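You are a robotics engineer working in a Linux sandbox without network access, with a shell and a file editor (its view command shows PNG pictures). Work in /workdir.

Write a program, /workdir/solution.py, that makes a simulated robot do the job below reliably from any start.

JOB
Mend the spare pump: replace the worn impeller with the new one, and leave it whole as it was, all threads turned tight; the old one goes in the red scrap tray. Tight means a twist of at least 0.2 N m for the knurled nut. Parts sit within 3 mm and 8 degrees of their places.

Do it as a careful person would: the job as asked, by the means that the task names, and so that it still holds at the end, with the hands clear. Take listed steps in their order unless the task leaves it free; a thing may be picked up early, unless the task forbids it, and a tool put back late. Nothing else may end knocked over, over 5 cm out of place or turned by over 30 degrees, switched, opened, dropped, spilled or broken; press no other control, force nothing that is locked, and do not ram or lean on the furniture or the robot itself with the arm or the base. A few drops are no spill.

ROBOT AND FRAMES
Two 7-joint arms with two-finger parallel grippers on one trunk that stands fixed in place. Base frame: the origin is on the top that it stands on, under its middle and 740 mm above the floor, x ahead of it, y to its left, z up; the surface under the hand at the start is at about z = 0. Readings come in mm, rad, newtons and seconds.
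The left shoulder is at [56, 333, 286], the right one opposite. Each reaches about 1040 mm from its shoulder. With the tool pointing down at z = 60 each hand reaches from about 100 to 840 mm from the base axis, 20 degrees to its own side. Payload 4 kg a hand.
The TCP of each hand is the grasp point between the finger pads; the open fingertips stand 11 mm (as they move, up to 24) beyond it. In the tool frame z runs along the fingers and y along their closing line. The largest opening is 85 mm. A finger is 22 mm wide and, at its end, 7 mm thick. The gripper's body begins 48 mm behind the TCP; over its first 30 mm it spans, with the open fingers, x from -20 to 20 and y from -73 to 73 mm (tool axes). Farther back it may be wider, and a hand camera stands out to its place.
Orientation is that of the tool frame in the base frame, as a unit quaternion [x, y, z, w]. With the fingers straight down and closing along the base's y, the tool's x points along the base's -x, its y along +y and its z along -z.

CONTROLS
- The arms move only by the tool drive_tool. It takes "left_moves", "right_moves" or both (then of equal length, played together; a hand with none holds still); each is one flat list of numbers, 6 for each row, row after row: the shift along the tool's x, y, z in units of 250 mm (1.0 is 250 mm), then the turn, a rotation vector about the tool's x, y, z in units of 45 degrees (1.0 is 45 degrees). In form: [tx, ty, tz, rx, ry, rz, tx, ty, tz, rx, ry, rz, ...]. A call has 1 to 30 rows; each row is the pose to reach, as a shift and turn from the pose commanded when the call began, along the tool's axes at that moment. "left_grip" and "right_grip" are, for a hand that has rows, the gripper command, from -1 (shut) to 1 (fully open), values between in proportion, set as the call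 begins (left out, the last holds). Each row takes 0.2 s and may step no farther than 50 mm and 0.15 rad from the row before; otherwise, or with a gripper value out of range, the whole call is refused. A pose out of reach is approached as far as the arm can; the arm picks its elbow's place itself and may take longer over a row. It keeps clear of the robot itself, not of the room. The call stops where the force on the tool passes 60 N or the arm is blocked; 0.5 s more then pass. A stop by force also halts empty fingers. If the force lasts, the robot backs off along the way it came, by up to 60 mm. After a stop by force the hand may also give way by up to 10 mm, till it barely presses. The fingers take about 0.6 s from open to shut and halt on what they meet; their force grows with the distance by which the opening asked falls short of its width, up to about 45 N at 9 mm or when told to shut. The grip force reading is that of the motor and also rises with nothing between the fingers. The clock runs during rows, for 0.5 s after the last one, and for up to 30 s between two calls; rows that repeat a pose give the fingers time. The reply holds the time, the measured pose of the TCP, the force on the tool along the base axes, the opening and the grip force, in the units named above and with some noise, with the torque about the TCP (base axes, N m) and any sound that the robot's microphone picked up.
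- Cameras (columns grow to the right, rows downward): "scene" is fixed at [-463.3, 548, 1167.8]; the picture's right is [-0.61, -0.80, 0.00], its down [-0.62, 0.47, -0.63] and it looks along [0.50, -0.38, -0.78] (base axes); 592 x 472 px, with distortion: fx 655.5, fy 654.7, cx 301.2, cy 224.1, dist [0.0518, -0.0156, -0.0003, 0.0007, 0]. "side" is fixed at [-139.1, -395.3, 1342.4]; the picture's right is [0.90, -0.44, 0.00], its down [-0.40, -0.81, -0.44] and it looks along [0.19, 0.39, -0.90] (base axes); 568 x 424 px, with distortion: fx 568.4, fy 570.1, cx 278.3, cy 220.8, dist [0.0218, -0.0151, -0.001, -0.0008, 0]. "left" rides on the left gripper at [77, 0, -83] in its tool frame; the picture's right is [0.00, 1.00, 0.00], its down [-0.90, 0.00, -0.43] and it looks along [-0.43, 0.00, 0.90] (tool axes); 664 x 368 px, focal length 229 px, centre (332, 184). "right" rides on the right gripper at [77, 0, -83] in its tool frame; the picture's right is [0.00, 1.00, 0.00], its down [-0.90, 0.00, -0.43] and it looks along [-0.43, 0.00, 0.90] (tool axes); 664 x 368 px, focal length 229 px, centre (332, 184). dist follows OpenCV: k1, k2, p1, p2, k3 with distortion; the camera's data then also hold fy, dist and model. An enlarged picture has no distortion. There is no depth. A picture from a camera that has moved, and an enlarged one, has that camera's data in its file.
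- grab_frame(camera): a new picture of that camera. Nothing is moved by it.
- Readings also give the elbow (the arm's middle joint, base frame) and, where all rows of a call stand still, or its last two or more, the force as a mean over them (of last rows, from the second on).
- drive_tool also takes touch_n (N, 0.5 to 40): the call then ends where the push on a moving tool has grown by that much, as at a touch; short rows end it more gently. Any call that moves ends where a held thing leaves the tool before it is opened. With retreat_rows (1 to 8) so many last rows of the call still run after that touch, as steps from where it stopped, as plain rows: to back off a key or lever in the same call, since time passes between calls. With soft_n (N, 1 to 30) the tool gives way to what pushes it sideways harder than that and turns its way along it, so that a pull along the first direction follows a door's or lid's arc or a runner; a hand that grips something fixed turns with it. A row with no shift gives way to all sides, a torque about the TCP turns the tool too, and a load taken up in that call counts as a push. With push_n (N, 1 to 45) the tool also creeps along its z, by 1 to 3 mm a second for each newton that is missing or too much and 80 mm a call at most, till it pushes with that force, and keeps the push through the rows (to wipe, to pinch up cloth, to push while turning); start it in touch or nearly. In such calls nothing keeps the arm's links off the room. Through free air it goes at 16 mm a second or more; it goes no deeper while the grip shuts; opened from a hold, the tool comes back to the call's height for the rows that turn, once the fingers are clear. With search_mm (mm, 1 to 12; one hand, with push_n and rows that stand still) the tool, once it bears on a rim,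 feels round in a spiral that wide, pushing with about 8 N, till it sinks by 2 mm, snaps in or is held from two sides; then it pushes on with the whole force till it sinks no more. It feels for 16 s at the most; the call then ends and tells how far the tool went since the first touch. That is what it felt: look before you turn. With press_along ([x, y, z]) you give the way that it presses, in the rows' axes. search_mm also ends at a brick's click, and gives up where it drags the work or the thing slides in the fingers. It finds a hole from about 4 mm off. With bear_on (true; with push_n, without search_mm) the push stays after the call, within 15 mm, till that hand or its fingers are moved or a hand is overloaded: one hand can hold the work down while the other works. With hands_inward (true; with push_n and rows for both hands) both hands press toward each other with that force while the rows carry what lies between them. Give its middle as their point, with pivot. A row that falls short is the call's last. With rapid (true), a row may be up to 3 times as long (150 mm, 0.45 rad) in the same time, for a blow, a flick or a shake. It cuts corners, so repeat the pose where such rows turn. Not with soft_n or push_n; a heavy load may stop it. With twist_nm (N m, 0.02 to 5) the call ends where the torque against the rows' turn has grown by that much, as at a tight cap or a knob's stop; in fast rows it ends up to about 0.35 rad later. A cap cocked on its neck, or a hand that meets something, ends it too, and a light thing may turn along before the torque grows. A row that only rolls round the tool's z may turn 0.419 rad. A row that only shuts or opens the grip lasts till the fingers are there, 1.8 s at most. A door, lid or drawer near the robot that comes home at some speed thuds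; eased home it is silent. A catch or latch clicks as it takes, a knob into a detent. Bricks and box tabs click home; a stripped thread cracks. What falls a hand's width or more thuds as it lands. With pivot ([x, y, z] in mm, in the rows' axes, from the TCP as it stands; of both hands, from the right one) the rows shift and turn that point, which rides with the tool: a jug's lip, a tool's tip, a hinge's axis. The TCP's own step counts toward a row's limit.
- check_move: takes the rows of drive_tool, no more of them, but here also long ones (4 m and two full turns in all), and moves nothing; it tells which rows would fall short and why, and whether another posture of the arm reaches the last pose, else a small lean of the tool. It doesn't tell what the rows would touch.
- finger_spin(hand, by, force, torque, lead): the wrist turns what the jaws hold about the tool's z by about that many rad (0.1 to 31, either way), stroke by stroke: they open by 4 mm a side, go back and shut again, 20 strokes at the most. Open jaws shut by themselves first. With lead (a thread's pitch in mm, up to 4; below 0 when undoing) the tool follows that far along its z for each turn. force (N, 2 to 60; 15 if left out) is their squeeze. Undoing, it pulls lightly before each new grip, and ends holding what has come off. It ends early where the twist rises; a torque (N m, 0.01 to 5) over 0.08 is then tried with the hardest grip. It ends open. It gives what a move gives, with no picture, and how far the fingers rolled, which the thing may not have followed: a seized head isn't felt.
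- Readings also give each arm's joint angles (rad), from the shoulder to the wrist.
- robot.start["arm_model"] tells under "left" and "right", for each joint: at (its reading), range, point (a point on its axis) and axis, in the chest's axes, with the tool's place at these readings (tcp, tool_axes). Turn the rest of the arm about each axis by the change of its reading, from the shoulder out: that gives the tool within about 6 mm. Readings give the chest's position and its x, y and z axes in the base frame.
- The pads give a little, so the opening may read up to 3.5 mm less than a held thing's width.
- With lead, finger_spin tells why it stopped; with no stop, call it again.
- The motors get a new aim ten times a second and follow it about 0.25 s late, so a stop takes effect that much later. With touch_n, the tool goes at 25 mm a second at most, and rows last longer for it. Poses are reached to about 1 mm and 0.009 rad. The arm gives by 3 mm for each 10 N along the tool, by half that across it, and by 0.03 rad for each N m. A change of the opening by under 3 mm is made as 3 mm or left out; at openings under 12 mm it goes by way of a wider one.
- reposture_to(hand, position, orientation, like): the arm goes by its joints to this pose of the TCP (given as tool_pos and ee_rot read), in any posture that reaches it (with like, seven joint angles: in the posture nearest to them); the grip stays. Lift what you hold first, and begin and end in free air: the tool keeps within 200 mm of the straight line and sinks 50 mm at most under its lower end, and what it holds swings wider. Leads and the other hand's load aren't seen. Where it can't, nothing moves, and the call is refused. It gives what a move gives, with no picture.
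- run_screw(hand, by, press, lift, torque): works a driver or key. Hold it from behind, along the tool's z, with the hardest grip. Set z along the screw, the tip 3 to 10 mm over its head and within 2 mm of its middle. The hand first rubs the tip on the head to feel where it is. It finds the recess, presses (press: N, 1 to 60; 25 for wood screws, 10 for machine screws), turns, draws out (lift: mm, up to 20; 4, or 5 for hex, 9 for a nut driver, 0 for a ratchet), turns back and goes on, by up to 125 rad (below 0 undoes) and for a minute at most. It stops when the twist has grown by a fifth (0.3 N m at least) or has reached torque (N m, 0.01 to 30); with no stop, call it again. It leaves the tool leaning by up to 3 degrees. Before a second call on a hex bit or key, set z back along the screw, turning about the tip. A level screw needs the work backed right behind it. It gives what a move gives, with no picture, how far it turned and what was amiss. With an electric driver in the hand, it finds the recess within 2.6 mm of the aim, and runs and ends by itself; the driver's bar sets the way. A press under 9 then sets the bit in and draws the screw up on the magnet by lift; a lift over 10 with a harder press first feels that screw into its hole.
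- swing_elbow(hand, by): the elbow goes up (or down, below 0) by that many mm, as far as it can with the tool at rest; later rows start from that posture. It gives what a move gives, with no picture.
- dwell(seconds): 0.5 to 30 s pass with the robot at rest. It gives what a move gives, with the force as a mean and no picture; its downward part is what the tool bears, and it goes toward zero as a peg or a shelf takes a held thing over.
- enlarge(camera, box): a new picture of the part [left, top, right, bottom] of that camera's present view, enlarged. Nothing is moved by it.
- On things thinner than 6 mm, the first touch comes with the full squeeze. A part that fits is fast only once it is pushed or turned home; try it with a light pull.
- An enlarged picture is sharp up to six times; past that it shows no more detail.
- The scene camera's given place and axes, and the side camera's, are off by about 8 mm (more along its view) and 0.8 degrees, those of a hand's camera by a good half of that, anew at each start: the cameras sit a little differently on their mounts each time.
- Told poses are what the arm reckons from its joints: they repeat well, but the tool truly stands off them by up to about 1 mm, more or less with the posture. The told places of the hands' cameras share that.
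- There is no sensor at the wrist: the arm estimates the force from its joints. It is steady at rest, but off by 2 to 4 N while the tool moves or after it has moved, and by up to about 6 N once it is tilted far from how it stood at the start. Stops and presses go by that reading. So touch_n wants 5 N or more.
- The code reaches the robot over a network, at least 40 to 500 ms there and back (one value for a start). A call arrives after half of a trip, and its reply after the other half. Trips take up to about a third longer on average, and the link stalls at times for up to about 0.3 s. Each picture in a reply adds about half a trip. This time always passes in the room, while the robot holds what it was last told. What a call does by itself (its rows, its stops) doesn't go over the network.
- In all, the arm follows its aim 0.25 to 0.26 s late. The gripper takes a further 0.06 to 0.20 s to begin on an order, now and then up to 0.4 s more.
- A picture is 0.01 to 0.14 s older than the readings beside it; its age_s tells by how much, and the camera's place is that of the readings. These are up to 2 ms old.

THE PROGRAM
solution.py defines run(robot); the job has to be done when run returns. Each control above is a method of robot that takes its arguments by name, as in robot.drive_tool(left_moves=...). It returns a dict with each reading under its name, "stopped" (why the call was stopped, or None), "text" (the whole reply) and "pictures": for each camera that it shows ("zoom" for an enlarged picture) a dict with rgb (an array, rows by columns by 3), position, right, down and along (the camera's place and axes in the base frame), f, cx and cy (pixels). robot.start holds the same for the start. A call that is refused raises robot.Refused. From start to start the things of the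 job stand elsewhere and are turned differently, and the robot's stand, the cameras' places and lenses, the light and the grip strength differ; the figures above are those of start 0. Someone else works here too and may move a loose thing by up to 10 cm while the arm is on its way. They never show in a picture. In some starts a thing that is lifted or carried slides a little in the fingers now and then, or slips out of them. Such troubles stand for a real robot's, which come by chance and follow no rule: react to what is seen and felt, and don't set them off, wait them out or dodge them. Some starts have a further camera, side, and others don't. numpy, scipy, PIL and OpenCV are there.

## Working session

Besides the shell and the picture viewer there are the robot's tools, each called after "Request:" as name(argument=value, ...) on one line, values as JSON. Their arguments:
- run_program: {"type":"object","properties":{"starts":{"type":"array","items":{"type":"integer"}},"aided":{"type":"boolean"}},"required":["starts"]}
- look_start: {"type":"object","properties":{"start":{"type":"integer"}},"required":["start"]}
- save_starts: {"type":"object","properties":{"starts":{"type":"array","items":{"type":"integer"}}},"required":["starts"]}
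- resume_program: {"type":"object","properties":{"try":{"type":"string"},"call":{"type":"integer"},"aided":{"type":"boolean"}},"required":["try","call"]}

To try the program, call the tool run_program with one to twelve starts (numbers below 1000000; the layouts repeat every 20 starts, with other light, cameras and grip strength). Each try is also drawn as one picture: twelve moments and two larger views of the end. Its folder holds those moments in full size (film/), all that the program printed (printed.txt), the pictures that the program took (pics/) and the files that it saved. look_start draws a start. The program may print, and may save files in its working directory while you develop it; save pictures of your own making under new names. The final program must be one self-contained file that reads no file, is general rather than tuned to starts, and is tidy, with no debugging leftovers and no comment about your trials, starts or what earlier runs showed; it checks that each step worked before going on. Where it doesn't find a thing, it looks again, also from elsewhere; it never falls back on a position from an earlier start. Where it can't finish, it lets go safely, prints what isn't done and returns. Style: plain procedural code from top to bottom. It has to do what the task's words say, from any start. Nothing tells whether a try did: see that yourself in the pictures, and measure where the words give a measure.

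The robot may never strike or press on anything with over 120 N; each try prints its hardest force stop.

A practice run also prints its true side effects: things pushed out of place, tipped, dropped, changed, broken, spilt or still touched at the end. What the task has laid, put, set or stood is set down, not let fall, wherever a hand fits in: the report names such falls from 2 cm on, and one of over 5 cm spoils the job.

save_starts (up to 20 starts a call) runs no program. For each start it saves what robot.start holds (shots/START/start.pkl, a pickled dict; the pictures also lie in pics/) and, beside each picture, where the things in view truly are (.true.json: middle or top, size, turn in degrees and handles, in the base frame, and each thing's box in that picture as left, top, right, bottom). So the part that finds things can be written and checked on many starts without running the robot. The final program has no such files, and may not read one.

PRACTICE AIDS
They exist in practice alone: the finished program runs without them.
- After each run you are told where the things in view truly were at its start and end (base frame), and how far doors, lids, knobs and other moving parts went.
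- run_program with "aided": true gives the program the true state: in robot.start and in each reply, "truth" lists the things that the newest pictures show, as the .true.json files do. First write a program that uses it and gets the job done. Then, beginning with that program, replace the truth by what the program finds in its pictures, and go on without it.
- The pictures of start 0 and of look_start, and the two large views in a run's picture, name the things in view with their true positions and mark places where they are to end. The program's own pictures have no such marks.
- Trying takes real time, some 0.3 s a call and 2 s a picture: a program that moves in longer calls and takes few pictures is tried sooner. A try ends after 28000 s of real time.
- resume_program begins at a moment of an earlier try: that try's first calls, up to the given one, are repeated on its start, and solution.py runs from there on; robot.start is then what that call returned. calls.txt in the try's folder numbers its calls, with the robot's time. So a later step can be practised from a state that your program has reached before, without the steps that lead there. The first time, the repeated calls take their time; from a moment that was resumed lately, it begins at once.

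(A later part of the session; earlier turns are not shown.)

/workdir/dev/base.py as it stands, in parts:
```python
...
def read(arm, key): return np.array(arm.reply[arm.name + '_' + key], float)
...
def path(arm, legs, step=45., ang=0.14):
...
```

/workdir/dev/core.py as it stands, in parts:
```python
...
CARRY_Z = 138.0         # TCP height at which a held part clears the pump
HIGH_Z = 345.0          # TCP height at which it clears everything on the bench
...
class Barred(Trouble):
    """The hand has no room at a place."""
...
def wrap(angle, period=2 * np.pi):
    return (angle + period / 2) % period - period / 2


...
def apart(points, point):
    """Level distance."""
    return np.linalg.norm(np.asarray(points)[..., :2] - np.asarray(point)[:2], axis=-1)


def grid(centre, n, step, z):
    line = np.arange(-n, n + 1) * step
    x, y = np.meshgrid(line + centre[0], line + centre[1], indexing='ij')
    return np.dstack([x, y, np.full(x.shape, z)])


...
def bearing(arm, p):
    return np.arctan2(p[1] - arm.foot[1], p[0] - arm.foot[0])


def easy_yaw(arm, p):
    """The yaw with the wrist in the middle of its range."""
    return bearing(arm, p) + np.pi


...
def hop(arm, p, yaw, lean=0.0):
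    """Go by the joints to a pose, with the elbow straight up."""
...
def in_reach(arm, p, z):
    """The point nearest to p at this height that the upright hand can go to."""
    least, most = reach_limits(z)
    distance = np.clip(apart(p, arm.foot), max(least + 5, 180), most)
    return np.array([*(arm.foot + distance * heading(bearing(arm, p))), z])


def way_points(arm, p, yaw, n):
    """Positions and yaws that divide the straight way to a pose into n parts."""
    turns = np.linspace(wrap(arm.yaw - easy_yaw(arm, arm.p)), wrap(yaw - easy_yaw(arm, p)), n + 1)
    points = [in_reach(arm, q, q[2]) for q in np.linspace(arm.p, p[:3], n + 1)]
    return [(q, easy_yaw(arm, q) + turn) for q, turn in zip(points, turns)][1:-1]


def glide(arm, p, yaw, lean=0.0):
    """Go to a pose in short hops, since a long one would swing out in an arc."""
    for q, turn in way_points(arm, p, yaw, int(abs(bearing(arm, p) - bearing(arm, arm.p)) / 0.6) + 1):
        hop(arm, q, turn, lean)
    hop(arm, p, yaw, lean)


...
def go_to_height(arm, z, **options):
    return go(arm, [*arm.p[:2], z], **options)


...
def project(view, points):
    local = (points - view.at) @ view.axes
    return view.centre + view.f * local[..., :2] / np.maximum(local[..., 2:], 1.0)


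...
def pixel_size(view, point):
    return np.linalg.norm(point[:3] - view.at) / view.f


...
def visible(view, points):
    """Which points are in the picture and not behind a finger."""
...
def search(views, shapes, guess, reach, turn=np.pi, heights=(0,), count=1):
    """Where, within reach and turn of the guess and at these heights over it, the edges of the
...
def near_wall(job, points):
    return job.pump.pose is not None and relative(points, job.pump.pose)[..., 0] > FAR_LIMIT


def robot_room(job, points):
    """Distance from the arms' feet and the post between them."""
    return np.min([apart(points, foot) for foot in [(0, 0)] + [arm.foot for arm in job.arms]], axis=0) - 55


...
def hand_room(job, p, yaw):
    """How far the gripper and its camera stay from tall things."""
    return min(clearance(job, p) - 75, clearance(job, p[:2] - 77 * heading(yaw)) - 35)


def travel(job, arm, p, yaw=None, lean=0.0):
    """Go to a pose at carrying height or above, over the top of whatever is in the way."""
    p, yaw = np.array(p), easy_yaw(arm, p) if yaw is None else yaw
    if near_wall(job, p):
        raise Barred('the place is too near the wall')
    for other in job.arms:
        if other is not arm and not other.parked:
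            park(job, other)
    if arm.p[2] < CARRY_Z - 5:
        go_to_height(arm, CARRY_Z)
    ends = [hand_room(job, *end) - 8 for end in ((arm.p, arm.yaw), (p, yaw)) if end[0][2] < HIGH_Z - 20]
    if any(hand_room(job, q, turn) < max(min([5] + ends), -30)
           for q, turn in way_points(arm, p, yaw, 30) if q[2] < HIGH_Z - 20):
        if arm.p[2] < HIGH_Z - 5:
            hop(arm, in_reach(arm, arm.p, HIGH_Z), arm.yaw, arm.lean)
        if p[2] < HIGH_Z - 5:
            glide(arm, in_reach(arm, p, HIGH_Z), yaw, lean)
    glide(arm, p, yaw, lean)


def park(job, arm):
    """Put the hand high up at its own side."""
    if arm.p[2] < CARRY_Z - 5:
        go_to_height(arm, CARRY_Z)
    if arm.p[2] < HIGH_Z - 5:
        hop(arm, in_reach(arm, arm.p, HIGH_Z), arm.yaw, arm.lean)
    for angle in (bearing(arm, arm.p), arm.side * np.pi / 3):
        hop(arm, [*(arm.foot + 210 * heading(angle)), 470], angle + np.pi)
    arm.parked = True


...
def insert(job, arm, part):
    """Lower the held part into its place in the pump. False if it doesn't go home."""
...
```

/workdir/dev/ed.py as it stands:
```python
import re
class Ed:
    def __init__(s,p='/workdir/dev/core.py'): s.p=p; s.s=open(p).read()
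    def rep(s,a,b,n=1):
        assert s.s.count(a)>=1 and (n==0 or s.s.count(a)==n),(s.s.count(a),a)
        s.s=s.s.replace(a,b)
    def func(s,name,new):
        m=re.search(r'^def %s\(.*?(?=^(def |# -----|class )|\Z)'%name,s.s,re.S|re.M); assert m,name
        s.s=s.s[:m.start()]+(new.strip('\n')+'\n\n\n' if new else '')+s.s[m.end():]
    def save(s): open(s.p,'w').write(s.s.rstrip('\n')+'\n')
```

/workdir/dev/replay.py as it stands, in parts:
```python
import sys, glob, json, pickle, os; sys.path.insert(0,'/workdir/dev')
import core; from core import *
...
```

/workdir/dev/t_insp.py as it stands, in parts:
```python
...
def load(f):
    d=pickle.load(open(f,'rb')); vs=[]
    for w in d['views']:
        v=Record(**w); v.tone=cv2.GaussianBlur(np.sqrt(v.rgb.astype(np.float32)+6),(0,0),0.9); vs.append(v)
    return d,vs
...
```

Request:
run_program(starts=[60,61,65,68,72,73,74,75,76,77], aided=true)

```text
start 60: the program ran to its end; ended at 1715 s after 586 calls; force stops 0; side effects: none; picture: runs/027_start60/film.png
truly, at the start (base frame, mm): new impeller middle [49.0, 183.0, 13.0], turned 33.0 degrees; wear plate middle [210.0, 50.0, 53.0], turned -90.0 degrees; pump cover middle [200.0, 50.0, 66.0], turned -90.0 degrees; knurled nut middle [237.0, 3.0, 63.0], turned -90.0 degrees; knurled nut middle [237.0, 97.0, 63.0], turned -90.0 degrees; knurled nut middle [156.0, 50.0, 63.0], turned -90.0 degrees; worn impeller middle [210.0, 50.0, 45.0], turned -90.0 degrees; red scrap tray top [190.0, -220.0, 4.0], turned -90.0 degrees; parts box middle [560.0, 490.0, 58.0], turned -85.0 degrees; leaflet middle [499.0, 138.0, 133.0], turned -86.0 degrees; thread tape middle [570.0, -430.0, 8.0], turned -90.0 degrees
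truly, at the end (base frame, mm): new impeller middle [49.0, 183.0, 13.0], turned 33.0 degrees; wear plate middle [255.0, -120.0, 9.0], turned 124.0 degrees; pump cover middle [277.0, 218.0, 18.0], turned -47.0 degrees; knurled nut middle [305.0, -145.0, 8.0], turned 35.0 degrees; knurled nut middle [307.0, -88.0, 8.0], turned -41.0 degrees; knurled nut middle [335.0, -191.0, 8.0], turned 46.0 degrees; worn impeller middle [210.0, 50.0, 45.0], turned -90.0 degrees; red scrap tray top [190.0, -220.0, 4.0], turned -90.0 degrees
Stopped: the wear plate could not be taken off
Not done: open the pump; scrap the worn impeller; put in the new impeller; put back the wear plate and the cover; tighten the nuts
calls 586 clock 1714.9

start 61: the program ran to its end; ended at 1792 s after 630 calls; force stops 0; side effects: none; picture: runs/027_start61/film.png
truly, at the start (base frame, mm): new impeller middle [51.0, 122.0, 13.0], turned -166.0 degrees; wear plate middle [160.0, 200.0, 53.0], turned -90.0 degrees; pump cover middle [150.0, 200.0, 66.0], turned -90.0 degrees; knurled nut middle [187.0, 153.0, 63.0], turned -90.0 degrees; knurled nut middle [187.0, 247.0, 63.0], turned -90.0 degrees; knurled nut middle [106.0, 200.0, 63.0], turned -90.0 degrees; red scrap tray top [140.0, -70.0, 4.0], turned -90.0 degrees; parts box middle [510.0, 640.0, 58.0], turned -85.0 degrees; leaflet middle [462.0, 185.0, 133.0], turned -81.0 degrees; scrap tray middle [140.0, -70.0, 15.0], turned -90.0 degrees
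truly, at the end (base frame, mm): new impeller middle [51.0, 122.0, 13.0], turned -166.0 degrees; wear plate middle [183.0, 40.0, 9.0], turned -65.0 degrees; pump cover middle [314.0, -146.0, 18.0], turned -81.0 degrees; knurled nut middle [355.0, -277.0, 8.0], turned -3.0 degrees; knurled nut middle [240.0, 131.0, 12.0], turned -8.0 degrees; knurled nut middle [284.0, -16.0, 8.0], turned 30.0 degrees; worn impeller middle [160.0, 200.0, 45.0], turned -90.0 degrees; red scrap tray top [140.0, -70.0, 4.0], turned -90.0 degrees
Stopped: the wear plate lies tipped where no hand can turn it up
Not done: open the pump; scrap the worn impeller; put in the new impeller; put back the wear plate and the cover; tighten the nuts
calls 624 clock 1791.4

start 65: the program ran to its end; ended at 2348 s after 794 calls; force stops 0; side effects: none; picture: runs/027_start65/film.png
truly, at the start (base frame, mm): new impeller middle [329.0, 434.0, 13.0], turned -163.0 degrees; wear plate middle [210.0, 200.0, 53.0], turned -90.0 degrees; pump cover middle [200.0, 200.0, 66.0], turned -90.0 degrees; knurled nut middle [237.0, 153.0, 63.0], turned -90.0 degrees; knurled nut middle [237.0, 247.0, 63.0], turned -90.0 degrees; knurled nut middle [156.0, 200.0, 63.0], turned -90.0 degrees; worn impeller middle [210.0, 200.0, 45.0], turned -90.0 degrees; red scrap tray top [190.0, -70.0, 4.0], turned -90.0 degrees; leaflet middle [499.0, 197.0, 133.0], turned -93.0 degrees; parts box middle [560.0, 640.0, 58.0], turned -85.0 degrees; scrap tray middle [190.0, -70.0, 15.0], turned -90.0 degrees
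truly, at the end (base frame, mm): new impeller middle [597.0, 356.0, 18.0], turned 114.0 degrees; wear plate middle [208.0, 64.0, 9.0], turned -121.0 degrees; pump cover middle [336.0, -205.0, 18.0], turned -58.0 degrees; knurled nut middle [307.0, -96.0, 8.0], turned -46.0 degrees; knurled nut middle [284.0, 88.0, 8.0], turned -70.0 degrees; knurled nut middle [280.0, 31.0, 8.0], turned 72.0 degrees; worn impeller middle [192.0, -68.0, 17.0], turned -101.0 degrees; red scrap tray top [190.0, -70.0, 4.0], turned -90.0 degrees
Stopped: the new impeller is nowhere to be seen
Not done: put in the new impeller; put back the wear plate and the cover; tighten the nuts
calls 786 clock 2348.1

start 68: the program ran to its end; ended at 2794 s after 1100 calls; force stops 0; side effects: none; picture: runs/027_start68/film.png
truly, at the start (base frame, mm): new impeller middle [120.0, 1.0, 13.0], turned -98.0 degrees; wear plate middle [260.0, -200.0, 53.0], turned -90.0 degrees; pump cover middle [250.0, -200.0, 66.0], turned -90.0 degrees; knurled nut middle [287.0, -247.0, 63.0], turned -90.0 degrees; knurled nut middle [287.0, -153.0, 63.0], turned -90.0 degrees; knurled nut middle [206.0, -200.0, 63.0], turned -90.0 degrees; worn impeller middle [260.0, -200.0, 45.0], turned -90.0 degrees; red scrap tray top [240.0, -470.0, 4.0], turned -90.0 degrees; leaflet middle [562.0, -157.0, 133.0], turned -91.0 degrees; scrap tray middle [240.0, -470.0, 15.0], turned -90.0 degrees; thread tape middle [620.0, -680.0, 8.0], turned -90.0 degrees
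truly, at the end (base frame, mm): new impeller middle [260.0, -200.0, 45.0], turned -90.0 degrees; wear plate middle [261.0, -201.0, 53.0], turned -90.0 degrees; pump cover middle [250.0, -200.0, 66.0], turned -90.0 degrees; knurled nut middle [287.0, -247.0, 63.0], turned -122.0 degrees; knurled nut middle [287.0, -153.0, 63.0], turned 2.0 degrees; knurled nut middle [206.0, -200.0, 63.0], turned 2.0 degrees; worn impeller middle [248.0, -471.0, 17.0], turned 159.0 degrees; red scrap tray top [240.0, -470.0, 4.0], turned -90.0 degrees
The pump is mended.
calls 1099 clock 2794.0

start 72: the program ran to its end; ended at 1406 s after 449 calls; force stops 0; side effects: none; picture: runs/027_start72/film.png
truly, at the start (base frame, mm): new impeller middle [292.0, 443.0, 13.0], turned 56.0 degrees; wear plate middle [210.0, 250.0, 53.0], turned -90.0 degrees; pump cover middle [200.0, 250.0, 66.0], turned -90.0 degrees; knurled nut middle [237.0, 203.0, 63.0], turned -90.0 degrees; knurled nut middle [237.0, 297.0, 63.0], turned -90.0 degrees; knurled nut middle [156.0, 250.0, 63.0], turned -90.0 degrees; worn impeller middle [210.0, 250.0, 45.0], turned -90.0 degrees; red scrap tray top [190.0, -20.0, 4.0], turned -90.0 degrees; leaflet middle [521.0, 168.0, 133.0], turned -93.0 degrees; parts box middle [560.0, 690.0, 58.0], turned -85.0 degrees; scrap tray middle [190.0, -20.0, 15.0], turned -90.0 degrees; thread tape middle [570.0, -230.0, 8.0], turned -90.0 degrees
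truly, at the end (base frame, mm): new impeller middle [292.0, 443.0, 13.0], turned 56.0 degrees; wear plate middle [210.0, 250.0, 53.0], turned -90.0 degrees; pump cover middle [200.0, 250.0, 66.0], turned -90.0 degrees; knurled nut middle [237.0, 203.0, 63.0], turned -90.0 degrees; knurled nut middle [312.0, 112.0, 8.0], turned 52.0 degrees; knurled nut middle [191.0, 190.0, 12.0], turned 123.0 degrees; worn impeller middle [210.0, 250.0, 45.0], turned -90.0 degrees; red scrap tray top [190.0, -20.0, 4.0], turned -90.0 degrees
Stopped: the knurled nut is nowhere to be seen
Not done: open the pump; scrap the worn impeller; put in the new impeller; put back the wear plate and the cover; tighten the nuts
calls 435 clock 1405.8

start 73: the program ran to its end; ended at 1901 s after 863 calls; force stops 0; side effects: none; picture: runs/027_start73/film.png
truly, at the start (base frame, mm): new impeller middle [357.0, 330.0, 13.0], turned 176.0 degrees; wear plate middle [210.0, 50.0, 53.0], turned -90.0 degrees; pump cover middle [200.0, 50.0, 66.0], turned -90.0 degrees; knurled nut middle [237.0, 3.0, 63.0], turned -90.0 degrees; knurled nut middle [237.0, 97.0, 63.0], turned -90.0 degrees; knurled nut middle [156.0, 50.0, 63.0], turned -90.0 degrees; worn impeller middle [210.0, 50.0, 45.0], turned -90.0 degrees; red scrap tray top [190.0, -220.0, 4.0], turned -90.0 degrees; leaflet middle [502.0, 42.0, 133.0], turned -98.0 degrees; parts box middle [560.0, 490.0, 58.0], turned -85.0 degrees; scrap tray middle [190.0, -220.0, 15.0], turned -90.0 degrees
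truly, at the end (base frame, mm): new impeller middle [210.0, 49.0, 45.0], turned 90.0 degrees; wear plate middle [210.0, 49.0, 53.0], turned -87.0 degrees; pump cover middle [201.0, 49.0, 66.0], turned -90.0 degrees; knurled nut middle [237.0, 3.0, 63.0], turned 5.0 degrees; knurled nut middle [237.0, 97.0, 63.0], turned 72.0 degrees; knurled nut middle [156.0, 50.0, 63.0], turned -2.0 degrees; worn impeller middle [192.0, -223.0, 17.0], turned 139.0 degrees; red scrap tray top [190.0, -220.0, 4.0], turned -90.0 degrees
The pump is mended.
calls 863 clock 1900.7

start 74: the program ran to its end; ended at 2065 s after 890 calls; force stops 0; side effects: none; picture: runs/027_start74/film.png
truly, at the start (base frame, mm): new impeller middle [266.0, 219.0, 13.0], turned -166.0 degrees; wear plate middle [210.0, 50.0, 53.0], turned -90.0 degrees; pump cover middle [200.0, 50.0, 66.0], turned -90.0 degrees; knurled nut middle [237.0, 3.0, 63.0], turned -90.0 degrees; knurled nut middle [237.0, 97.0, 63.0], turned -90.0 degrees; knurled nut middle [156.0, 50.0, 63.0], turned -90.0 degrees; red scrap tray top [190.0, -220.0, 4.0], turned -90.0 degrees; leaflet middle [500.0, -39.0, 133.0], turned -99.0 degrees; scrap tray middle [190.0, -220.0, 15.0], turned -90.0 degrees; parts box middle [560.0, 490.0, 58.0], turned -85.0 degrees
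truly, at the end (base frame, mm): new impeller middle [210.0, 50.0, 45.0], turned 180.0 degrees; wear plate middle [210.0, 50.0, 53.0], turned -60.0 degrees; pump cover middle [200.0, 50.0, 66.0], turned -90.0 degrees; knurled nut middle [237.0, 3.0, 63.0], turned 163.0 degrees; knurled nut middle [237.0, 97.0, 63.0], turned 4.0 degrees; knurled nut middle [156.0, 50.0, 63.0], turned -2.0 degrees; worn impeller middle [189.0, -220.0, 17.0], turned -105.0 degrees; red scrap tray top [190.0, -220.0, 4.0], turned -90.0 degrees
The pump is mended.
calls 890 clock 2065.3

start 75: the program ran to its end; ended at 809 s after 291 calls; force stops 0; side effects: none; picture: runs/027_start75/film.png
truly, at the start (base frame, mm): new impeller middle [330.0, 382.0, 13.0], turned 144.0 degrees; wear plate middle [210.0, 50.0, 53.0], turned -90.0 degrees; pump cover middle [200.0, 50.0, 66.0], turned -90.0 degrees; knurled nut middle [237.0, 3.0, 63.0], turned -90.0 degrees; knurled nut middle [237.0, 97.0, 63.0], turned -90.0 degrees; knurled nut middle [156.0, 50.0, 63.0], turned -90.0 degrees; worn impeller middle [210.0, 50.0, 45.0], turned -90.0 degrees; red scrap tray top [190.0, -220.0, 4.0], turned -90.0 degrees; leaflet middle [533.0, 21.0, 133.0], turned -95.0 degrees; parts box middle [560.0, 490.0, 58.0], turned -85.0 degrees; scrap tray middle [190.0, -220.0, 15.0], turned -90.0 degrees
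truly, at the end (base frame, mm): new impeller middle [330.0, 382.0, 13.0], turned 144.0 degrees; wear plate middle [210.0, 50.0, 53.0], turned -90.0 degrees; pump cover middle [200.0, 50.0, 66.0], turned -90.0 degrees; knurled nut middle [237.0, 3.0, 63.0], turned -90.0 degrees; knurled nut middle [308.0, -87.0, 8.0], turned 13.0 degrees; knurled nut middle [29.0, -67.0, 13.0], turned -104.0 degrees; worn impeller middle [210.0, 50.0, 45.0], turned -90.0 degrees; red scrap tray top [190.0, -220.0, 4.0], turned -90.0 degrees
Stopped: the knurled nut lies tipped where no hand can turn it up
Not done: open the pump; scrap the worn impeller; put in the new impeller; put back the wear plate and the cover; tighten the nuts
calls 288 clock 809.0

start 76: the program ran to its end; ended at 2130 s after 668 calls; force stops 0; side effects: none; picture: runs/027_start76/film.png
truly, at the start (base frame, mm): new impeller middle [291.0, 234.0, 13.0], turned 106.0 degrees; wear plate middle [210.0, 50.0, 53.0], turned -90.0 degrees; pump cover middle [200.0, 50.0, 66.0], turned -90.0 degrees; knurled nut middle [237.0, 3.0, 63.0], turned -90.0 degrees; knurled nut middle [237.0, 97.0, 63.0], turned -90.0 degrees; knurled nut middle [156.0, 50.0, 63.0], turned -90.0 degrees; red scrap tray top [190.0, -220.0, 4.0], turned -90.0 degrees; leaflet middle [489.0, 32.0, 133.0], turned -88.0 degrees; parts box middle [560.0, 490.0, 58.0], turned -85.0 degrees; scrap tray middle [190.0, -220.0, 15.0], turned -90.0 degrees
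truly, at the end (base frame, mm): new impeller middle [291.0, 234.0, 13.0], turned 106.0 degrees; wear plate middle [252.0, -78.0, 9.0], turned 116.0 degrees; pump cover middle [206.0, 304.0, 18.0], turned -134.0 degrees; knurled nut middle [286.0, -123.0, 8.0], turned 48.0 degrees; knurled nut middle [149.0, 179.0, 8.0], turned -8.0 degrees; knurled nut middle [289.0, -65.0, 8.0], turned 35.0 degrees; worn impeller middle [210.0, 49.0, 45.0], turned -90.0 degrees; red scrap tray top [190.0, -220.0, 4.0], turned -90.0 degrees
Stopped: the wear plate is nowhere to be seen
Not done: open the pump; scrap the worn impeller; put in the new impeller; put back the wear plate and the cover; tighten the nuts
calls 663 clock 2130.1

start 77: the program ran to its end; ended at 2214 s after 707 calls; force stops 0; side effects: none; picture: runs/027_start77/film.png
truly, at the start (base frame, mm): new impeller middle [268.0, 204.0, 13.0], turned 56.0 degrees; wear plate middle [210.0, 50.0, 53.0], turned -90.0 degrees; pump cover middle [200.0, 50.0, 66.0], turned -90.0 degrees; knurled nut middle [237.0, 3.0, 63.0], turned -90.0 degrees; knurled nut middle [237.0, 97.0, 63.0], turned -90.0 degrees; knurled nut middle [156.0, 50.0, 63.0], turned -90.0 degrees; red scrap tray top [190.0, -220.0, 4.0], turned -90.0 degrees; leaflet middle [495.0, -21.0, 133.0], turned -93.0 degrees; scrap tray middle [190.0, -220.0, 15.0], turned -90.0 degrees; parts box middle [560.0, 490.0, 58.0], turned -85.0 degrees; thread tape middle [570.0, -430.0, 8.0], turned -90.0 degrees
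truly, at the end (base frame, mm): new impeller middle [268.0, 204.0, 13.0], turned 56.0 degrees; wear plate middle [212.0, -89.0, 9.0], turned -98.0 degrees; pump cover middle [360.0, 299.0, 18.0], turned 26.0 degrees; knurled nut middle [284.0, -117.0, 8.0], turned 6.0 degrees; knurled nut middle [313.0, 564.0, 8.0], turned -110.0 degrees; knurled nut middle [340.0, 444.0, 8.0], turned 133.0 degrees; red scrap tray top [190.0, -220.0, 4.0], turned -90.0 degrees
Stopped: the worn impeller is nowhere to be seen
Not done: scrap the worn impeller; put in the new impeller; put back the wear plate and the cover; tighten the nuts
calls 702 clock 2214.3
```

```bash
cd /workdir; python3 dev/drops.py '027_*'; cd dev; python3 - <<'E'
import cv2,numpy as np,glob
ims=[]
for s in (60,61,65,72,75,76,77):
    f=cv2.imread(sorted(glob.glob('/workdir/runs/027_start%d/film/*'%s))[-1])[:,69:571].copy(); cv2.putText(f,str(s),(5,25),0,.9,(0,255,255),2); ims.append(f)
ims.append(ims[0]*0)
cv2.imwrite('/workdir/view/s.png',np.vstack([np.hstack(ims[:4]),np.hstack(ims[4:])]))
E
```

```text
027_start60 Stopped: the wear plate could not be taken off
   137 nut .78@249,69,56:0/0 miss
   353 plate .48@209,55,34:11/X miss .51@211,53,42:11/X miss .49@206,54,40:0/X miss miss miss miss miss miss miss miss
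027_start61 Stopped: the wear plate lies tipped where no hand can turn it up
   159 nut .45@238,130,0:0/0
   586 plate .52@162,204,40:11/X FAIL None
027_start65 Stopped: the new impeller is nowhere to be seen
   133 nut .79@250,203,56:0/0 miss
   415 impeller .63@328,435,0:0/0
   453 impeller .64@326,436,0:0/0
   496 impeller .54@318,284,0:11/7 .62@293,316,0:0/0
   600 impeller FAIL .44@568,-278,0:11/X
027_start68 The pump is mended.
   228 nut .47@194,-187,4:178/180 .49@194,-187,4:178/180 .49@194,-187,4:178/180 .70@139,-194,0:0/0
   527 impeller .59@174,58,0:0/0
   656 nut .58@130,-78,0:92/90 .71@274,153,0:40/40 .74@261,-60,0:0/0
   785 nut .72@263,-79,0:0/0
027_start72 Stopped: the knurled nut is nowhere to be seen
   223 nut FAIL .77@191,188,0:0/180
027_start73 The pump is mended.
   143 nut .81@250,62,56:0/0 miss
   381 impeller .54@214,44,20:23/X
   513 nut .64@303,-73,0:178/180 .71@334,572,0:0/0
   594 nut .72@260,512,0:0/0
027_start74 The pump is mended.
   266 nut .73@240,19,56:40/40 .77@345,428,0:0/0
   448 plate .61@211,-53,0:11/4 .76@210,197,0:0/0
   540 plate .79@207,192,0:0/0
   788 nut .70@334,381,0:0/0
027_start75 Stopped: the knurled nut lies tipped where no hand can turn it up
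   204 nut .71@28,-67,0:92/90 FAIL None
027_start76 Stopped: the wear plate is nowhere to be seen
   148 nut .57@231,202,0:178/180 .73@149,178,0:0/0
   398 plate .48@208,54,36:11/X miss FAIL .64@567,-432,0:11/X
027_start77 Stopped: the worn impeller is nowhere to be seen
   143 nut .66@251,58,56:178/180 miss .65@251,58,56:178/180 .67@314,564,0:0/0
   457 impeller FAIL .64@567,-432,0:11/X
```

View /workdir/view/s.png

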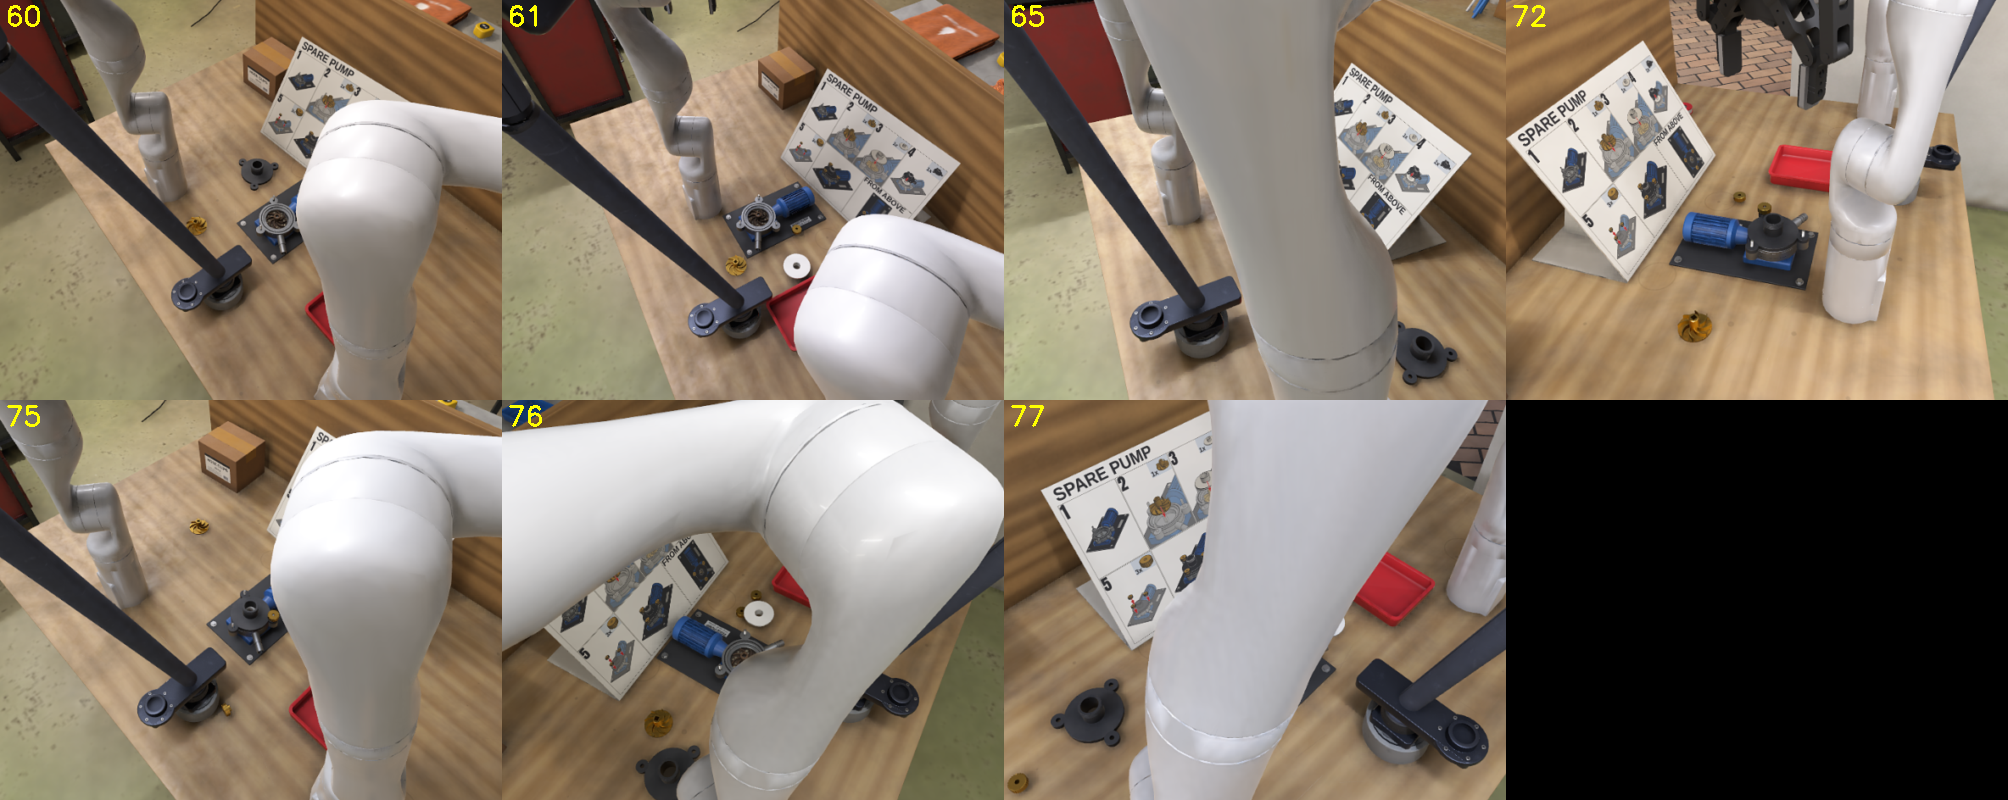

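```bash
cd /workdir && for a in "60 353 372" "61 586 605" "76 398 416" "65 600 625" "77 457 480" "72 223 240"; do set -- $a; echo == $1; dev/L 027_start$1 $(($2-3)) $3 120 | grep 'inspect\|DROP' | cut -d' ' -f1,3- | sed 's/wear //; s/inspect//; s/\.0\b//g' | head -5; done; cd dev; python3 - <<'E'
from t_insp import *
ims=[]
for r,n,nm in (('60',353,'plate'),('61',586,'plate'),('76',398,'plate'),('65',600,'new imp'),('77',457,'worn'),('72',223,'nut')):
    fs=[f for f in sorted(glob.glob('/workdir/runs/027_start%s/insp*'%r)) if int(f[-8:-4])>n]
    got=None
    for f in fs:
        d,vs=load(f); t=[t for t in d['truth'] if nm in t['name'] and 'centre' in t]
        if t:
            t=min(t,key=lambda t:apart(t['centre'],(191,190))); c=np.array(t['centre'],float)
            ok=[v for v in vs if visible(v,c[None])[0]]
            if ok and (got is None or pixel_size(ok[0],c)<got[0]): got=(pixel_size(ok[0],c),ok[0],c,t)
    if not got: print(r,'none'); ims.append(np.zeros((300,300,3),np.uint8)); continue
    _,v,c,t=got; print(r,t['centre'],t['tilt'],t['foot_top_z'])
    p=project(v,c); k=150/(60/pixel_size(v,c)); ims.append(cv2.warpAffine(v.rgb,np.array([[k,0,150-k*p[0]],[0,k,150-k*p[1]]]),(300,300),flags=cv2.INTER_CUBIC))
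cv2.imwrite('/workdir/view/s.png',np.hstack(ims)[...,::-1])
E
```

```text
== 60
 915.7 DROP plate [208.7 -47.9 138 0]
 944.1  plate [208.6 -48.3] 1 -> 0.48 0.4 [254.3 -117.8 0 119] true [255 -120 0 -146] 180 11
 983.9  plate [ 254.3 -117.8] 1 -> 0.34 0.2 [259.1 -120.7 0 169.5] true [255 -120 0 -146] 180 
== 61
 1597.5 DROP plate [162.7 111 138 0]
 1624.8  plate [162.4 111.3] 1 -> 0.24 0.6 [105.8 150.8 0 -164] true [183 40 0 25] 180 12s
 1673  plate [105.8 150.8] 1 -> 0.16 0.2 [115.6 146.3 0 -63.3] true [183 40 0 25] 180 4s
== 76
 1062.4 DROP plate [211.8 -79.5 138 0]
 1088.5  plate [211.9 -79.2] 1 -> 0.50 0.4 [249.4 -77.9 -0 145.2] true [252 -78 -1 -154] 179 1
 1127.3  plate [249.4 -77.9] 1 -> 0.27 0.6 [246.7 -78.3 -0 176.3] true [252 -78 -1 -154] 179 4
== 65
 1623.2 DROP new impeller [224.1 218.8 138 0]
 1649.7  new impeller [223.7 218.7] 1 -> -0.01 0.6 [297 146.8 -0 -177.6] true [192 -68 4 -11] 0 1
 1689  new impeller [208.9 200.2] 18 -> 0.30 0.4 [216 195.5 20 -35.2] true [192 -68 4 -11] 0 74
 1746.3  new impeller [216 195.5] 5 -> 0.13 0.4 [207.7 194.4 20 -152.8] true [192 -68 4 -11] 0 8s
== 77
 1223.6 DROP worn impeller [206.2 -3.1 138 0]
 1250.9  worn impeller [206 -2.8] 1 -> 0.38 0.4 [214.3 47.9 0 -131.6] true [207 27 23 144] 106 12
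 1290.8  worn impeller [214.3 47.9] 1 -> 0.32 0.6 [204.9 53.5 0 -152.5] true [207 27 23 144] 106 4s
== 72
 529 DROP knurled nut [237.1 143.5 138 0]
 558.3  knurled nut [237.9 143.5] 1 -> 0.70 0 [191 188.7 -0 -0] true [191 190 4 -147] 180 8s
 594.2  knurled nut [191 188.7] 1 -> 0.25 3.1 [189.1 190.2 0 -0] true [191 190 4 -147] 180 3s
60 [255.0, -120.0, 9.0] 180 [0.0, 18.0]
61 [183.0, 40.0, 9.0] 180 [0.0, 18.0]
76 [252.0, -78.0, 9.0] 179 [-1.0, 19.0]
65 [597.0, 356.0, 18.0] 132 [-15.0, 50.0]
77 [207.0, 27.0, 57.0] 106 [23.0, 90.0]
72 [191.0, 190.0, 12.0] 180 [4.0, 19.0]
```

View /workdir/view/s.png

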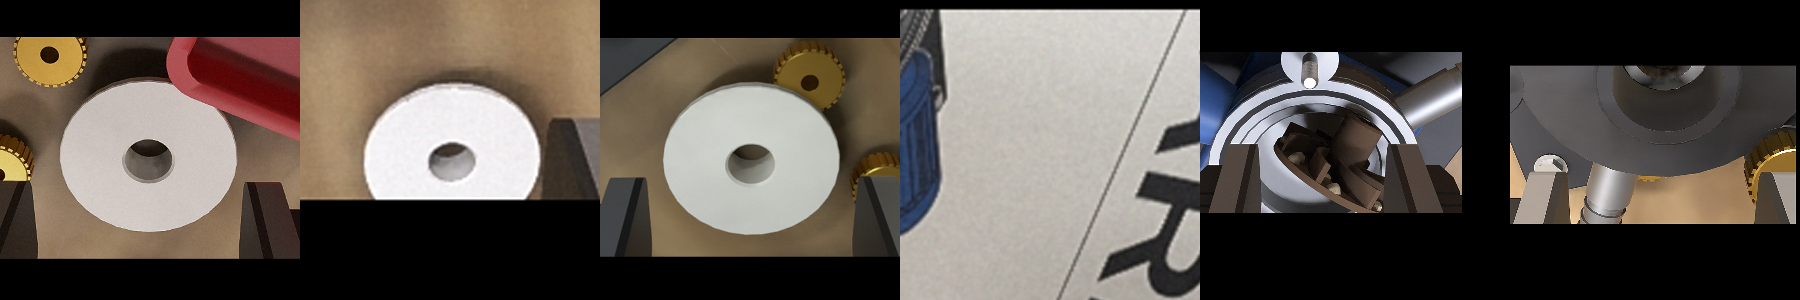

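```bash
cd /workdir && grep -c "held thing left" runs/027_*/log.txt | tr '\n' ' '; echo; dev/L 027_start65 404 415 150 'check\|> free\|< free' | tail -12; echo; dev/L 027_start68 252 275 150 'check\|> free\|< free\|repos\| - {' | head -14; echo; dev/L 027_start73 381 450 150 | grep 'inspect\|fit \|turn_up\|> scrap\|> pick' | head -12
```

```text
runs/027_start60/log.txt:0 runs/027_start61/log.txt:0 runs/027_start65/log.txt:3 runs/027_start68/log.txt:0 runs/027_start72/log.txt:0 runs/027_start73/log.txt:0 runs/027_start74/log.txt:0 runs/027_start75/log.txt:0 runs/027_start76/log.txt:0 runs/027_start77/log.txt:0 
 410 961.8 . l drive [-0.4 0.9 -0.7 0.0] {'touch_n': 10} -> [328.3 433.9 38.0] y-133.2 F [-0.4 -1.7 2.0] T-0.15 w32.4 
 411 962.9 . l - {'left_grip': -1.0} -> [328.4 433.9 37.9] y-133.2 F [-0.6 -1.8 2.1] T-0.18 w15.8 
 411 962.9 < grip True
 411 962.9 > set_down left [308.0 -40.0 0.0 0.0]
 412 964.2 . l drive [ 0.0 0.0 -100.5 0.0] -> [327.2 434.0 138.0] y-133.3 F [ 0.7 -0.3 -0.3] T-0.09 w15.8 
 413 965.1 . l drive [ 0.0 0.0 -22.3 0.0] -> [327.6 434.3 160.4] y-133.2 F [-0.2 -0.7 -0.4] T-0.05 w15.8 
 414 966.7 . l drive [ 0.0 0.0 -60.0 0.0] {'left_grip': -0.25} -> [327.6 434.1 220.7] y-133.3 F [ 0.1 -1.7 0.2] T0.15 w31.7 {'heard': 'thud'}
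 414 966.7 DROP new impeller [327.9 434.5 220.3 0.0]
 415 967.8 . l - {'left_grip': -1.0} -> [327.7 434.2 220.7] y-133.3 F [ 0.0 -1.3 0.1] T0.10 w0.0 
 415 967.8 ! set_down Lost('the new impeller slipped out of the fingers')
 415 967.8 ! pick_up Lost('the new impeller slipped out of the fingers')
 415 967.8 > recover new impeller

 253 586.6 inspect knurled nut [ 259.4 -200.9] 18 -> 0.59 0.0 [194.7 -187.3 4.0 0.0] true [195.0 -186.0 4.0 -32.0] 180 39s
 259 642.9 inspect knurled nut [ 194.7 -187.3] 5 -> 0.47 3.1 [194.3 -186.8 4.0 -0.0] true [195.0 -186.0 4.0 -32.0] 180 6s
 259 642.9 > turn_up knurled nut
 261 660.9 > grip left knurled nut -0.2
 265 665.2 fit nut/3.1 guess [194.3 -186.8 4.0 -0.0] -> [180.4 -194.0 4.0 -0.0] score 0.31 err [-14.6 -8.0 0.0 0.0] tilt 180
 265 665.2 ! grip Lost('the knurled nut is not where it was')
 265 665.2 ! turn_up Lost('the knurled nut is not where it was')
 266 666.3 > locate knurled nut
 275 689.1 inspect knurled nut [ 194.3 -186.8] 1 -> 0.69 0.0 [194.6 -187.3 -0.0 -0.0] true [195.0 -186.0 4.0 -32.0] 180 7s

 391 862.6 inspect worn impeller [201.0 -74.1] 1 -> 0.64 0.0 [295.5 -124.6 -0.0 -0.9] true [294.0 -125.0 0.0 166.0] 0 11s
 395 880.1 inspect worn impeller [ 295.5 -124.6] 1 -> 0.54 0.0 [295.6 -124.4 0.0 -0.9] true [294.0 -125.0 0.0 166.0] 0 2s
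 404 905.4 inspect worn impeller [210.9 50.2] 18 -> 0.54 0.4 [214.1 44.1 20.0 -64.2] true [294.0 -125.0 0.0 166.0] 0 75s
 410 961.3 inspect worn impeller [214.1 44.1] 5 -> 0.36 0.4 [214.6 53.0 22.0 68.4] true [294.0 -125.0 0.0 166.0] 0 9s
 410 961.3 > pick_up worn impeller [190.0 -220.0 4.0 0.0]
 414 974.4 fit impeller guess [295.6 -124.4 0.0 -0.9] -> [295.3 -124.3 0.0 -13.6] score 0.80 err [1.3 0.7 0.0 0.4] tilt 0
 416 979.4 fit impeller guess [295.3 -124.3 0.0 -13.6] -> [295.4 -124.1 0.0 -14.2] score 0.71 err [1.4 0.9 0.0 -0.2] tilt 0
 424 988.3 fit impeller guess [192.0 -221.3 100.4 49.1] -> [193.0 -223.4 101.6 49.3] score 0.78 z err [1.0 -0.4 1.6 0.3] tilt 0
 424 988.3 fit impeller guess [192.0 -221.3 95.4 49.1] -> [192.2 -220.0 97.9 48.9] score 0.72 z err [0.2 3.0 -2.1 -0.1] tilt 0
 424 988.3 fit impeller guess [192.0 -221.3 90.4 49.1] -> [191.1 -215.1 92.8 49.3] score 0.58 z err [-0.9 7.9 -7.2 0.3] tilt 0
 424 988.3 fit impeller guess [192.0 -221.3 100.4 49.1] -> [192.7 -222.3 100.4 49.5] score 0.81 err [0.7 0.7 0.4 0.5] tilt 0
 429 997.6 fit impeller guess [192.2 -222.2 4.0 49.5] -> [192.3 -222.2 4.0 48.9] score 0.88 err [0.3 0.8 0.0 -0.1] tilt 0
```

```bash
cd /workdir && dev/L 027_start65 0 9999 170 | grep -B2 "held thing left" | grep -v '^--' | cut -c1-120; dev/L 027_start65 0 9999 170 | grep DROP
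```

```text
 452 1085.0 < grip True
 452 1085.0 > set_down left [308.0 -40.0 0.0 0.0]
 453 1086.3 . l drive [ 0.0 0.0 -100.5 0.0] -> [327.5 434.2 137.5] y-132.8 F [-0.3 -0.2 1.5] T-0.06 w0.0 STOP3 held thin
 494 1210.3 . l drive [ 0.0 0.0 -100.5 0.0] -> [325.2 435.9 137.8] y-132.6 F [-0.9 -2.1 0.4] T-0.03 w15.8 
 495 1213.4 . l repos -> [326.6 435.2 344.9] y-132.6 F [-0.6 -2.5 -1.1] T0.10 w15.8 
 496 1216.0 . l repos -> [320.7 276.9 345.4] y168.8 F [-0.2 0.7 -1.2] T0.22 w0.0 stopped (left hand): the held thing lef
 547 1408.8 . l drive [-18.7 0.0 -92.3 0.0] -> [319.1 288.9 138.7] y-95.5 F [-0.2 -1.2 1.2] T0.08 w15.8 
 548 1411.9 . l repos -> [318.1 288.9 344.9] y-95.3 F [ 0.4 -0.5 0.5] T0.18 w15.8 
 549 1414.5 . l repos -> [311.7 321.6 343.7] y-122.2 F [ 0.5 -0.4 1.8] T0.14 w0.0 stopped (left hand): the held thing le
 132 326.4 DROP knurled nut [264.5 154.0 138.0 0.0]
 414 966.7 DROP new impeller [327.9 434.5 220.3 0.0]
 599 1623.2 DROP new impeller [224.1 218.8 138.0 0.0]
```

```bash
cd /workdir && python3 - <<'E'
import glob,re
for d in sorted(glob.glob('runs/02[67]_*')+glob.glob('runs/018_*')):
    out=[];prev=None;held=False;t0=0;tot=0;name=''
    for l in open(d+'/log.txt'):
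        t=l.split()
        if len(t)<3: continue
        if t[2]=='>' and t[3]=='grip': name=t[5][:3]
        m=re.search(r' (repos|drive) .*-> \[(.*?)\] y(\S+).* w([\d.]+)',l)
        if not m: continue
        p=[round(float(x)) for x in m.group(2).split()]; w=float(m.group(4))
        h=any(abs(w-x)<1.3 for x in (25.7,34.8,15.8))
        if h and p[2]>300 and prev and prev[2]<300: out.append('%s:%s(%d,%d)'%(t[0],name,*prev[:2]))
        prev=p
    print(d[5:],*out)
E
```

```text
018_start40 260:knu(237,4) 826:knu(304,439)
018_start41 310:knu(187,154) 330:pum(159,200) 438:pum(320,-152) 652:knu(352,-284)
018_start42
018_start45 248:knu(236,153) 267:pum(210,200) 329:new(329,434) 400:pum(344,-201) 999:knu(307,-96)
018_start47
018_start48
018_start49
018_start52 299:pum(210,249) 444:pum(331,-160)
018_start53 362:new(358,330)
018_start58 878:knu(421,-180)
026_start43
026_start44 278:pum(211,51) 390:pum(332,312)
026_start46
026_start47 309:pum(167,13)
026_start50
026_start53 359:new(358,330)
026_start54
026_start55
026_start56 292:pum(210,49) 403:pum(311,359)
026_start57 294:pum(210,51) 406:pum(353,311)
026_start62
026_start69 349:wor(518,-360) 667:knu(340,-420)
027_start60
027_start61 561:pum(160,200)
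027_start65 318:knu(236,154) 337:pum(210,199) 495:new(325,436) 548:new(319,289)
027_start68
027_start72
027_start73 445:new(356,330)
027_start74 354:pum(210,51) 607:pum(375,296)
027_start75
027_start76
027_start77 416:pum(210,51)
```

```bash
cd /workdir/dev && cp core.py core_v5.py && cat > /tmp/e.py <<'E'
import sys; sys.path.insert(0,'/workdir/dev')
from ed import Ed
e=Ed()
e.func('way_points','''def way_points(arm, start, end, n):
    """The (position, yaw) pairs that divide the straight way between two such pairs into n parts."""
    turns = np.linspace(*[wrap(yaw - easy_yaw(arm, p)) for p, yaw in (start, end)], n + 1)
    points = [in_reach(arm, p, p[2]) for p in np.linspace(start[0], end[0], n + 1)]
    return [(p, easy_yaw(arm, p) + turn) for p, turn in zip(points, turns)][1:-1]
''')
e.func('glide','''def glide(arm, p, yaw, lean):
    """Go to a pose in short hops, since a long one would swing out in an arc."""
    hops = int(abs(bearing(arm, p) - bearing(arm, arm.p)) / 0.6) + 1
    for stop in way_points(arm, (arm.p, arm.yaw), (p, yaw), hops) + [(p, yaw)]:
        hop(arm, *stop, lean)
''')
e.func('travel','''def direct_way(job, arm, goal):
    """The stops on a way to a (position, yaw) that passes all tall things by, or None.
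    To keep a held part low, the way may have a bend."""
    def clear(*leg):
        return all(hand_room(job, p, yaw) >= least for p, yaw in way_points(arm, *leg, 30) if p[2] < HIGH_Z - 20)

    start, middle = (arm.p, arm.yaw), (arm.p + goal[0]) / 2
    least = max(min([5] + [hand_room(job, *end) - 8 for end in (start, goal) if end[0][2] < HIGH_Z - 20]), -30)
    if clear(start, goal):
        return [goal]
    bends = [in_reach(arm, p, middle[2]) for p in grid(middle, 5, 35, 0).reshape(-1, 3) if arm.load]
    for p, turn in product(sorted(bends, key=lambda p: apart(p, arm.p) + apart(p, goal[0])), (0, 1.3, -1.3, 2.2, -2.2)):
        bend = (p, easy_yaw(arm, p) + turn)
        if robot_room(job, p) > 100 and hand_room(job, *bend) >= 5 and clear(start, bend) and clear(bend, goal):
            return [bend, goal]
    return None


def travel(job, arm, p, yaw=None, lean=0.0):
    """Go to a pose at carrying height or above, past or over whatever is in the way."""
    goal = np.array(p), easy_yaw(arm, p) if yaw is None else yaw
    if near_wall(job, p):
        raise Barred('the place is too near the wall')
    for other in job.arms:
        if other is not arm and not other.parked:
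            park(job, other)
    if arm.p[2] < CARRY_Z - 5:
        go_to_height(arm, CARRY_Z)
    stops = direct_way(job, arm, goal)
    if stops is None:
        if arm.p[2] < HIGH_Z - 5:
            hop(arm, in_reach(arm, arm.p, HIGH_Z), arm.yaw, arm.lean)
        stops = [(in_reach(arm, p, HIGH_Z), goal[1]), goal] if p[2] < HIGH_Z - 5 else [goal]
    for stop in stops:
        glide(arm, *stop, lean)
''')
e.rep("def park(job, arm):","def park(arm):"); 
e.save()
import re
s=open('/workdir/dev/core.py').read().replace('park(job, ','park(')
open('/workdir/dev/core.py','w').write(s)
E
python3 /tmp/e.py; cat > t_way.py <<'E'
from replay import *
import re,time
for d in sorted(glob.glob('/workdir/runs/02[67]_*')):
    rows=[]
    for l in open(d+'/log.txt'):
        m=re.search(r' ([lr]) (repos|drive) .*-> \[(.*?)\] y(\S+).* w([\d.]+)',l)
        if m: rows.append((int(l.split()[0]),m.group(1),np.array(m.group(3).split(),float),np.radians(float(m.group(4))),float(m.group(5))))
    for i,r in enumerate(rows):
        if any(abs(r[4]-x)<1.3 for x in (25.7,34.8,15.8)) and r[2][2]>300 and rows[i-1][2][2]<300:
            e=next(q for q in rows[i:] if q[2][2]<300)
            if e[4]<5 or abs(e[4]-r[4])>2: continue
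            st=pickle.load(open([f for f in sorted(glob.glob(d+'/state_*')) if int(f.split('_')[-3 if 'off' in f or 'work' in f or 'put_in' in f else -2])<=r[0]][-1],'rb'))
            arms=[Record(**a) for a in st['arms']]; arm=arms[r[1]=='r']; arm.p,arm.yaw,arm.load=rows[i-1][2],rows[i-1][3],True
            job=Record(clearance=st['clearance'],arms=arms); t=time.time()
            w=direct_way(job,arm,(e[2],e[3]))
            print(d[-2:],r[0],arm.p[:2].round(),e[2][:2].round(),w and [(p[:2].round().tolist(),round(float(wrap(y-easy_yaw(arm,p))),1)) for p,y in w[:-1]],'%.1fs'%(time.time()-t))
E
python3 t_way.py
```

```text
Traceback (most recent call last):
  File "/workdir/dev/t_way.py", line 12, in <module>
    st=pickle.load(open([f for f in sorted(glob.glob(d+'/state_*')) if int(f.split('_')[-3 if 'off' in f or 'work' in f or 'put_in' in f else -2])<=r[0]][-1],'rb'))
                                                                       ~~~^^^^^^^^^^^^^^^^^^^^^^^^^^^^^^^^^^^^^^^^^^^^^^^^^^^^^^^^^^^^^^^^^^^^^^^^
ValueError: invalid literal for int() with base 10: 'start44/state'
```

```bash
cd /workdir/dev && python3 - <<'E'
s=open('t_way.py').read()
s=s.replace("int(f.split('_')[-3 if 'off' in f or 'work' in f or 'put_in' in f else -2])","int(f.split('state_')[1][:4])")
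open('t_way.py','w').write(s)
E
python3 t_way.py
```

```text
44 278 [211.  51.] [332. 312.] [([272.0, 182.0], 1.3)] 0.0s
44 390 [332. 312.] [210.  51.] [([271.0, 181.0], 1.3)] 0.0s
53 359 [358. 330.] [212.  49.] [([285.0, 190.0], 1.3)] 0.0s
56 292 [210.  49.] [312. 360.] [([261.0, 205.0], 1.3)] 0.0s
56 403 [311. 359.] [210.  49.] [([261.0, 204.0], 1.3)] 0.0s
57 294 [210.  51.] [352. 312.] [([281.0, 181.0], 1.3)] 0.0s
57 406 [353. 311.] [210.  50.] [([282.0, 181.0], 1.3)] 0.0s
69 349 [ 518. -360.] [312. -28.] [] 0.0s
69 667 [ 340. -420.] [ 286. -208.] [([278.0, -174.0], 2.2)] 0.1s
61 561 [160. 200.] [ 324. -144.] [([242.0, 28.0], -2.2)] 0.0s
65 318 [236. 154.] [308. -96.] [([272.0, 29.0], -2.2)] 0.0s
65 337 [210. 199.] [ 344. -200.] [([277.0, -0.0], 1.3)] 0.0s
73 445 [356. 330.] [211.  51.] [([284.0, 190.0], 1.3)] 0.0s
74 354 [210.  51.] [376. 296.] [([293.0, 173.0], 1.3)] 0.0s
74 607 [375. 296.] [211.  50.] [([293.0, 173.0], 1.3)] 0.0s
77 416 [210.  51.] [356. 308.] [([283.0, 180.0], 1.3)] 0.0s
```

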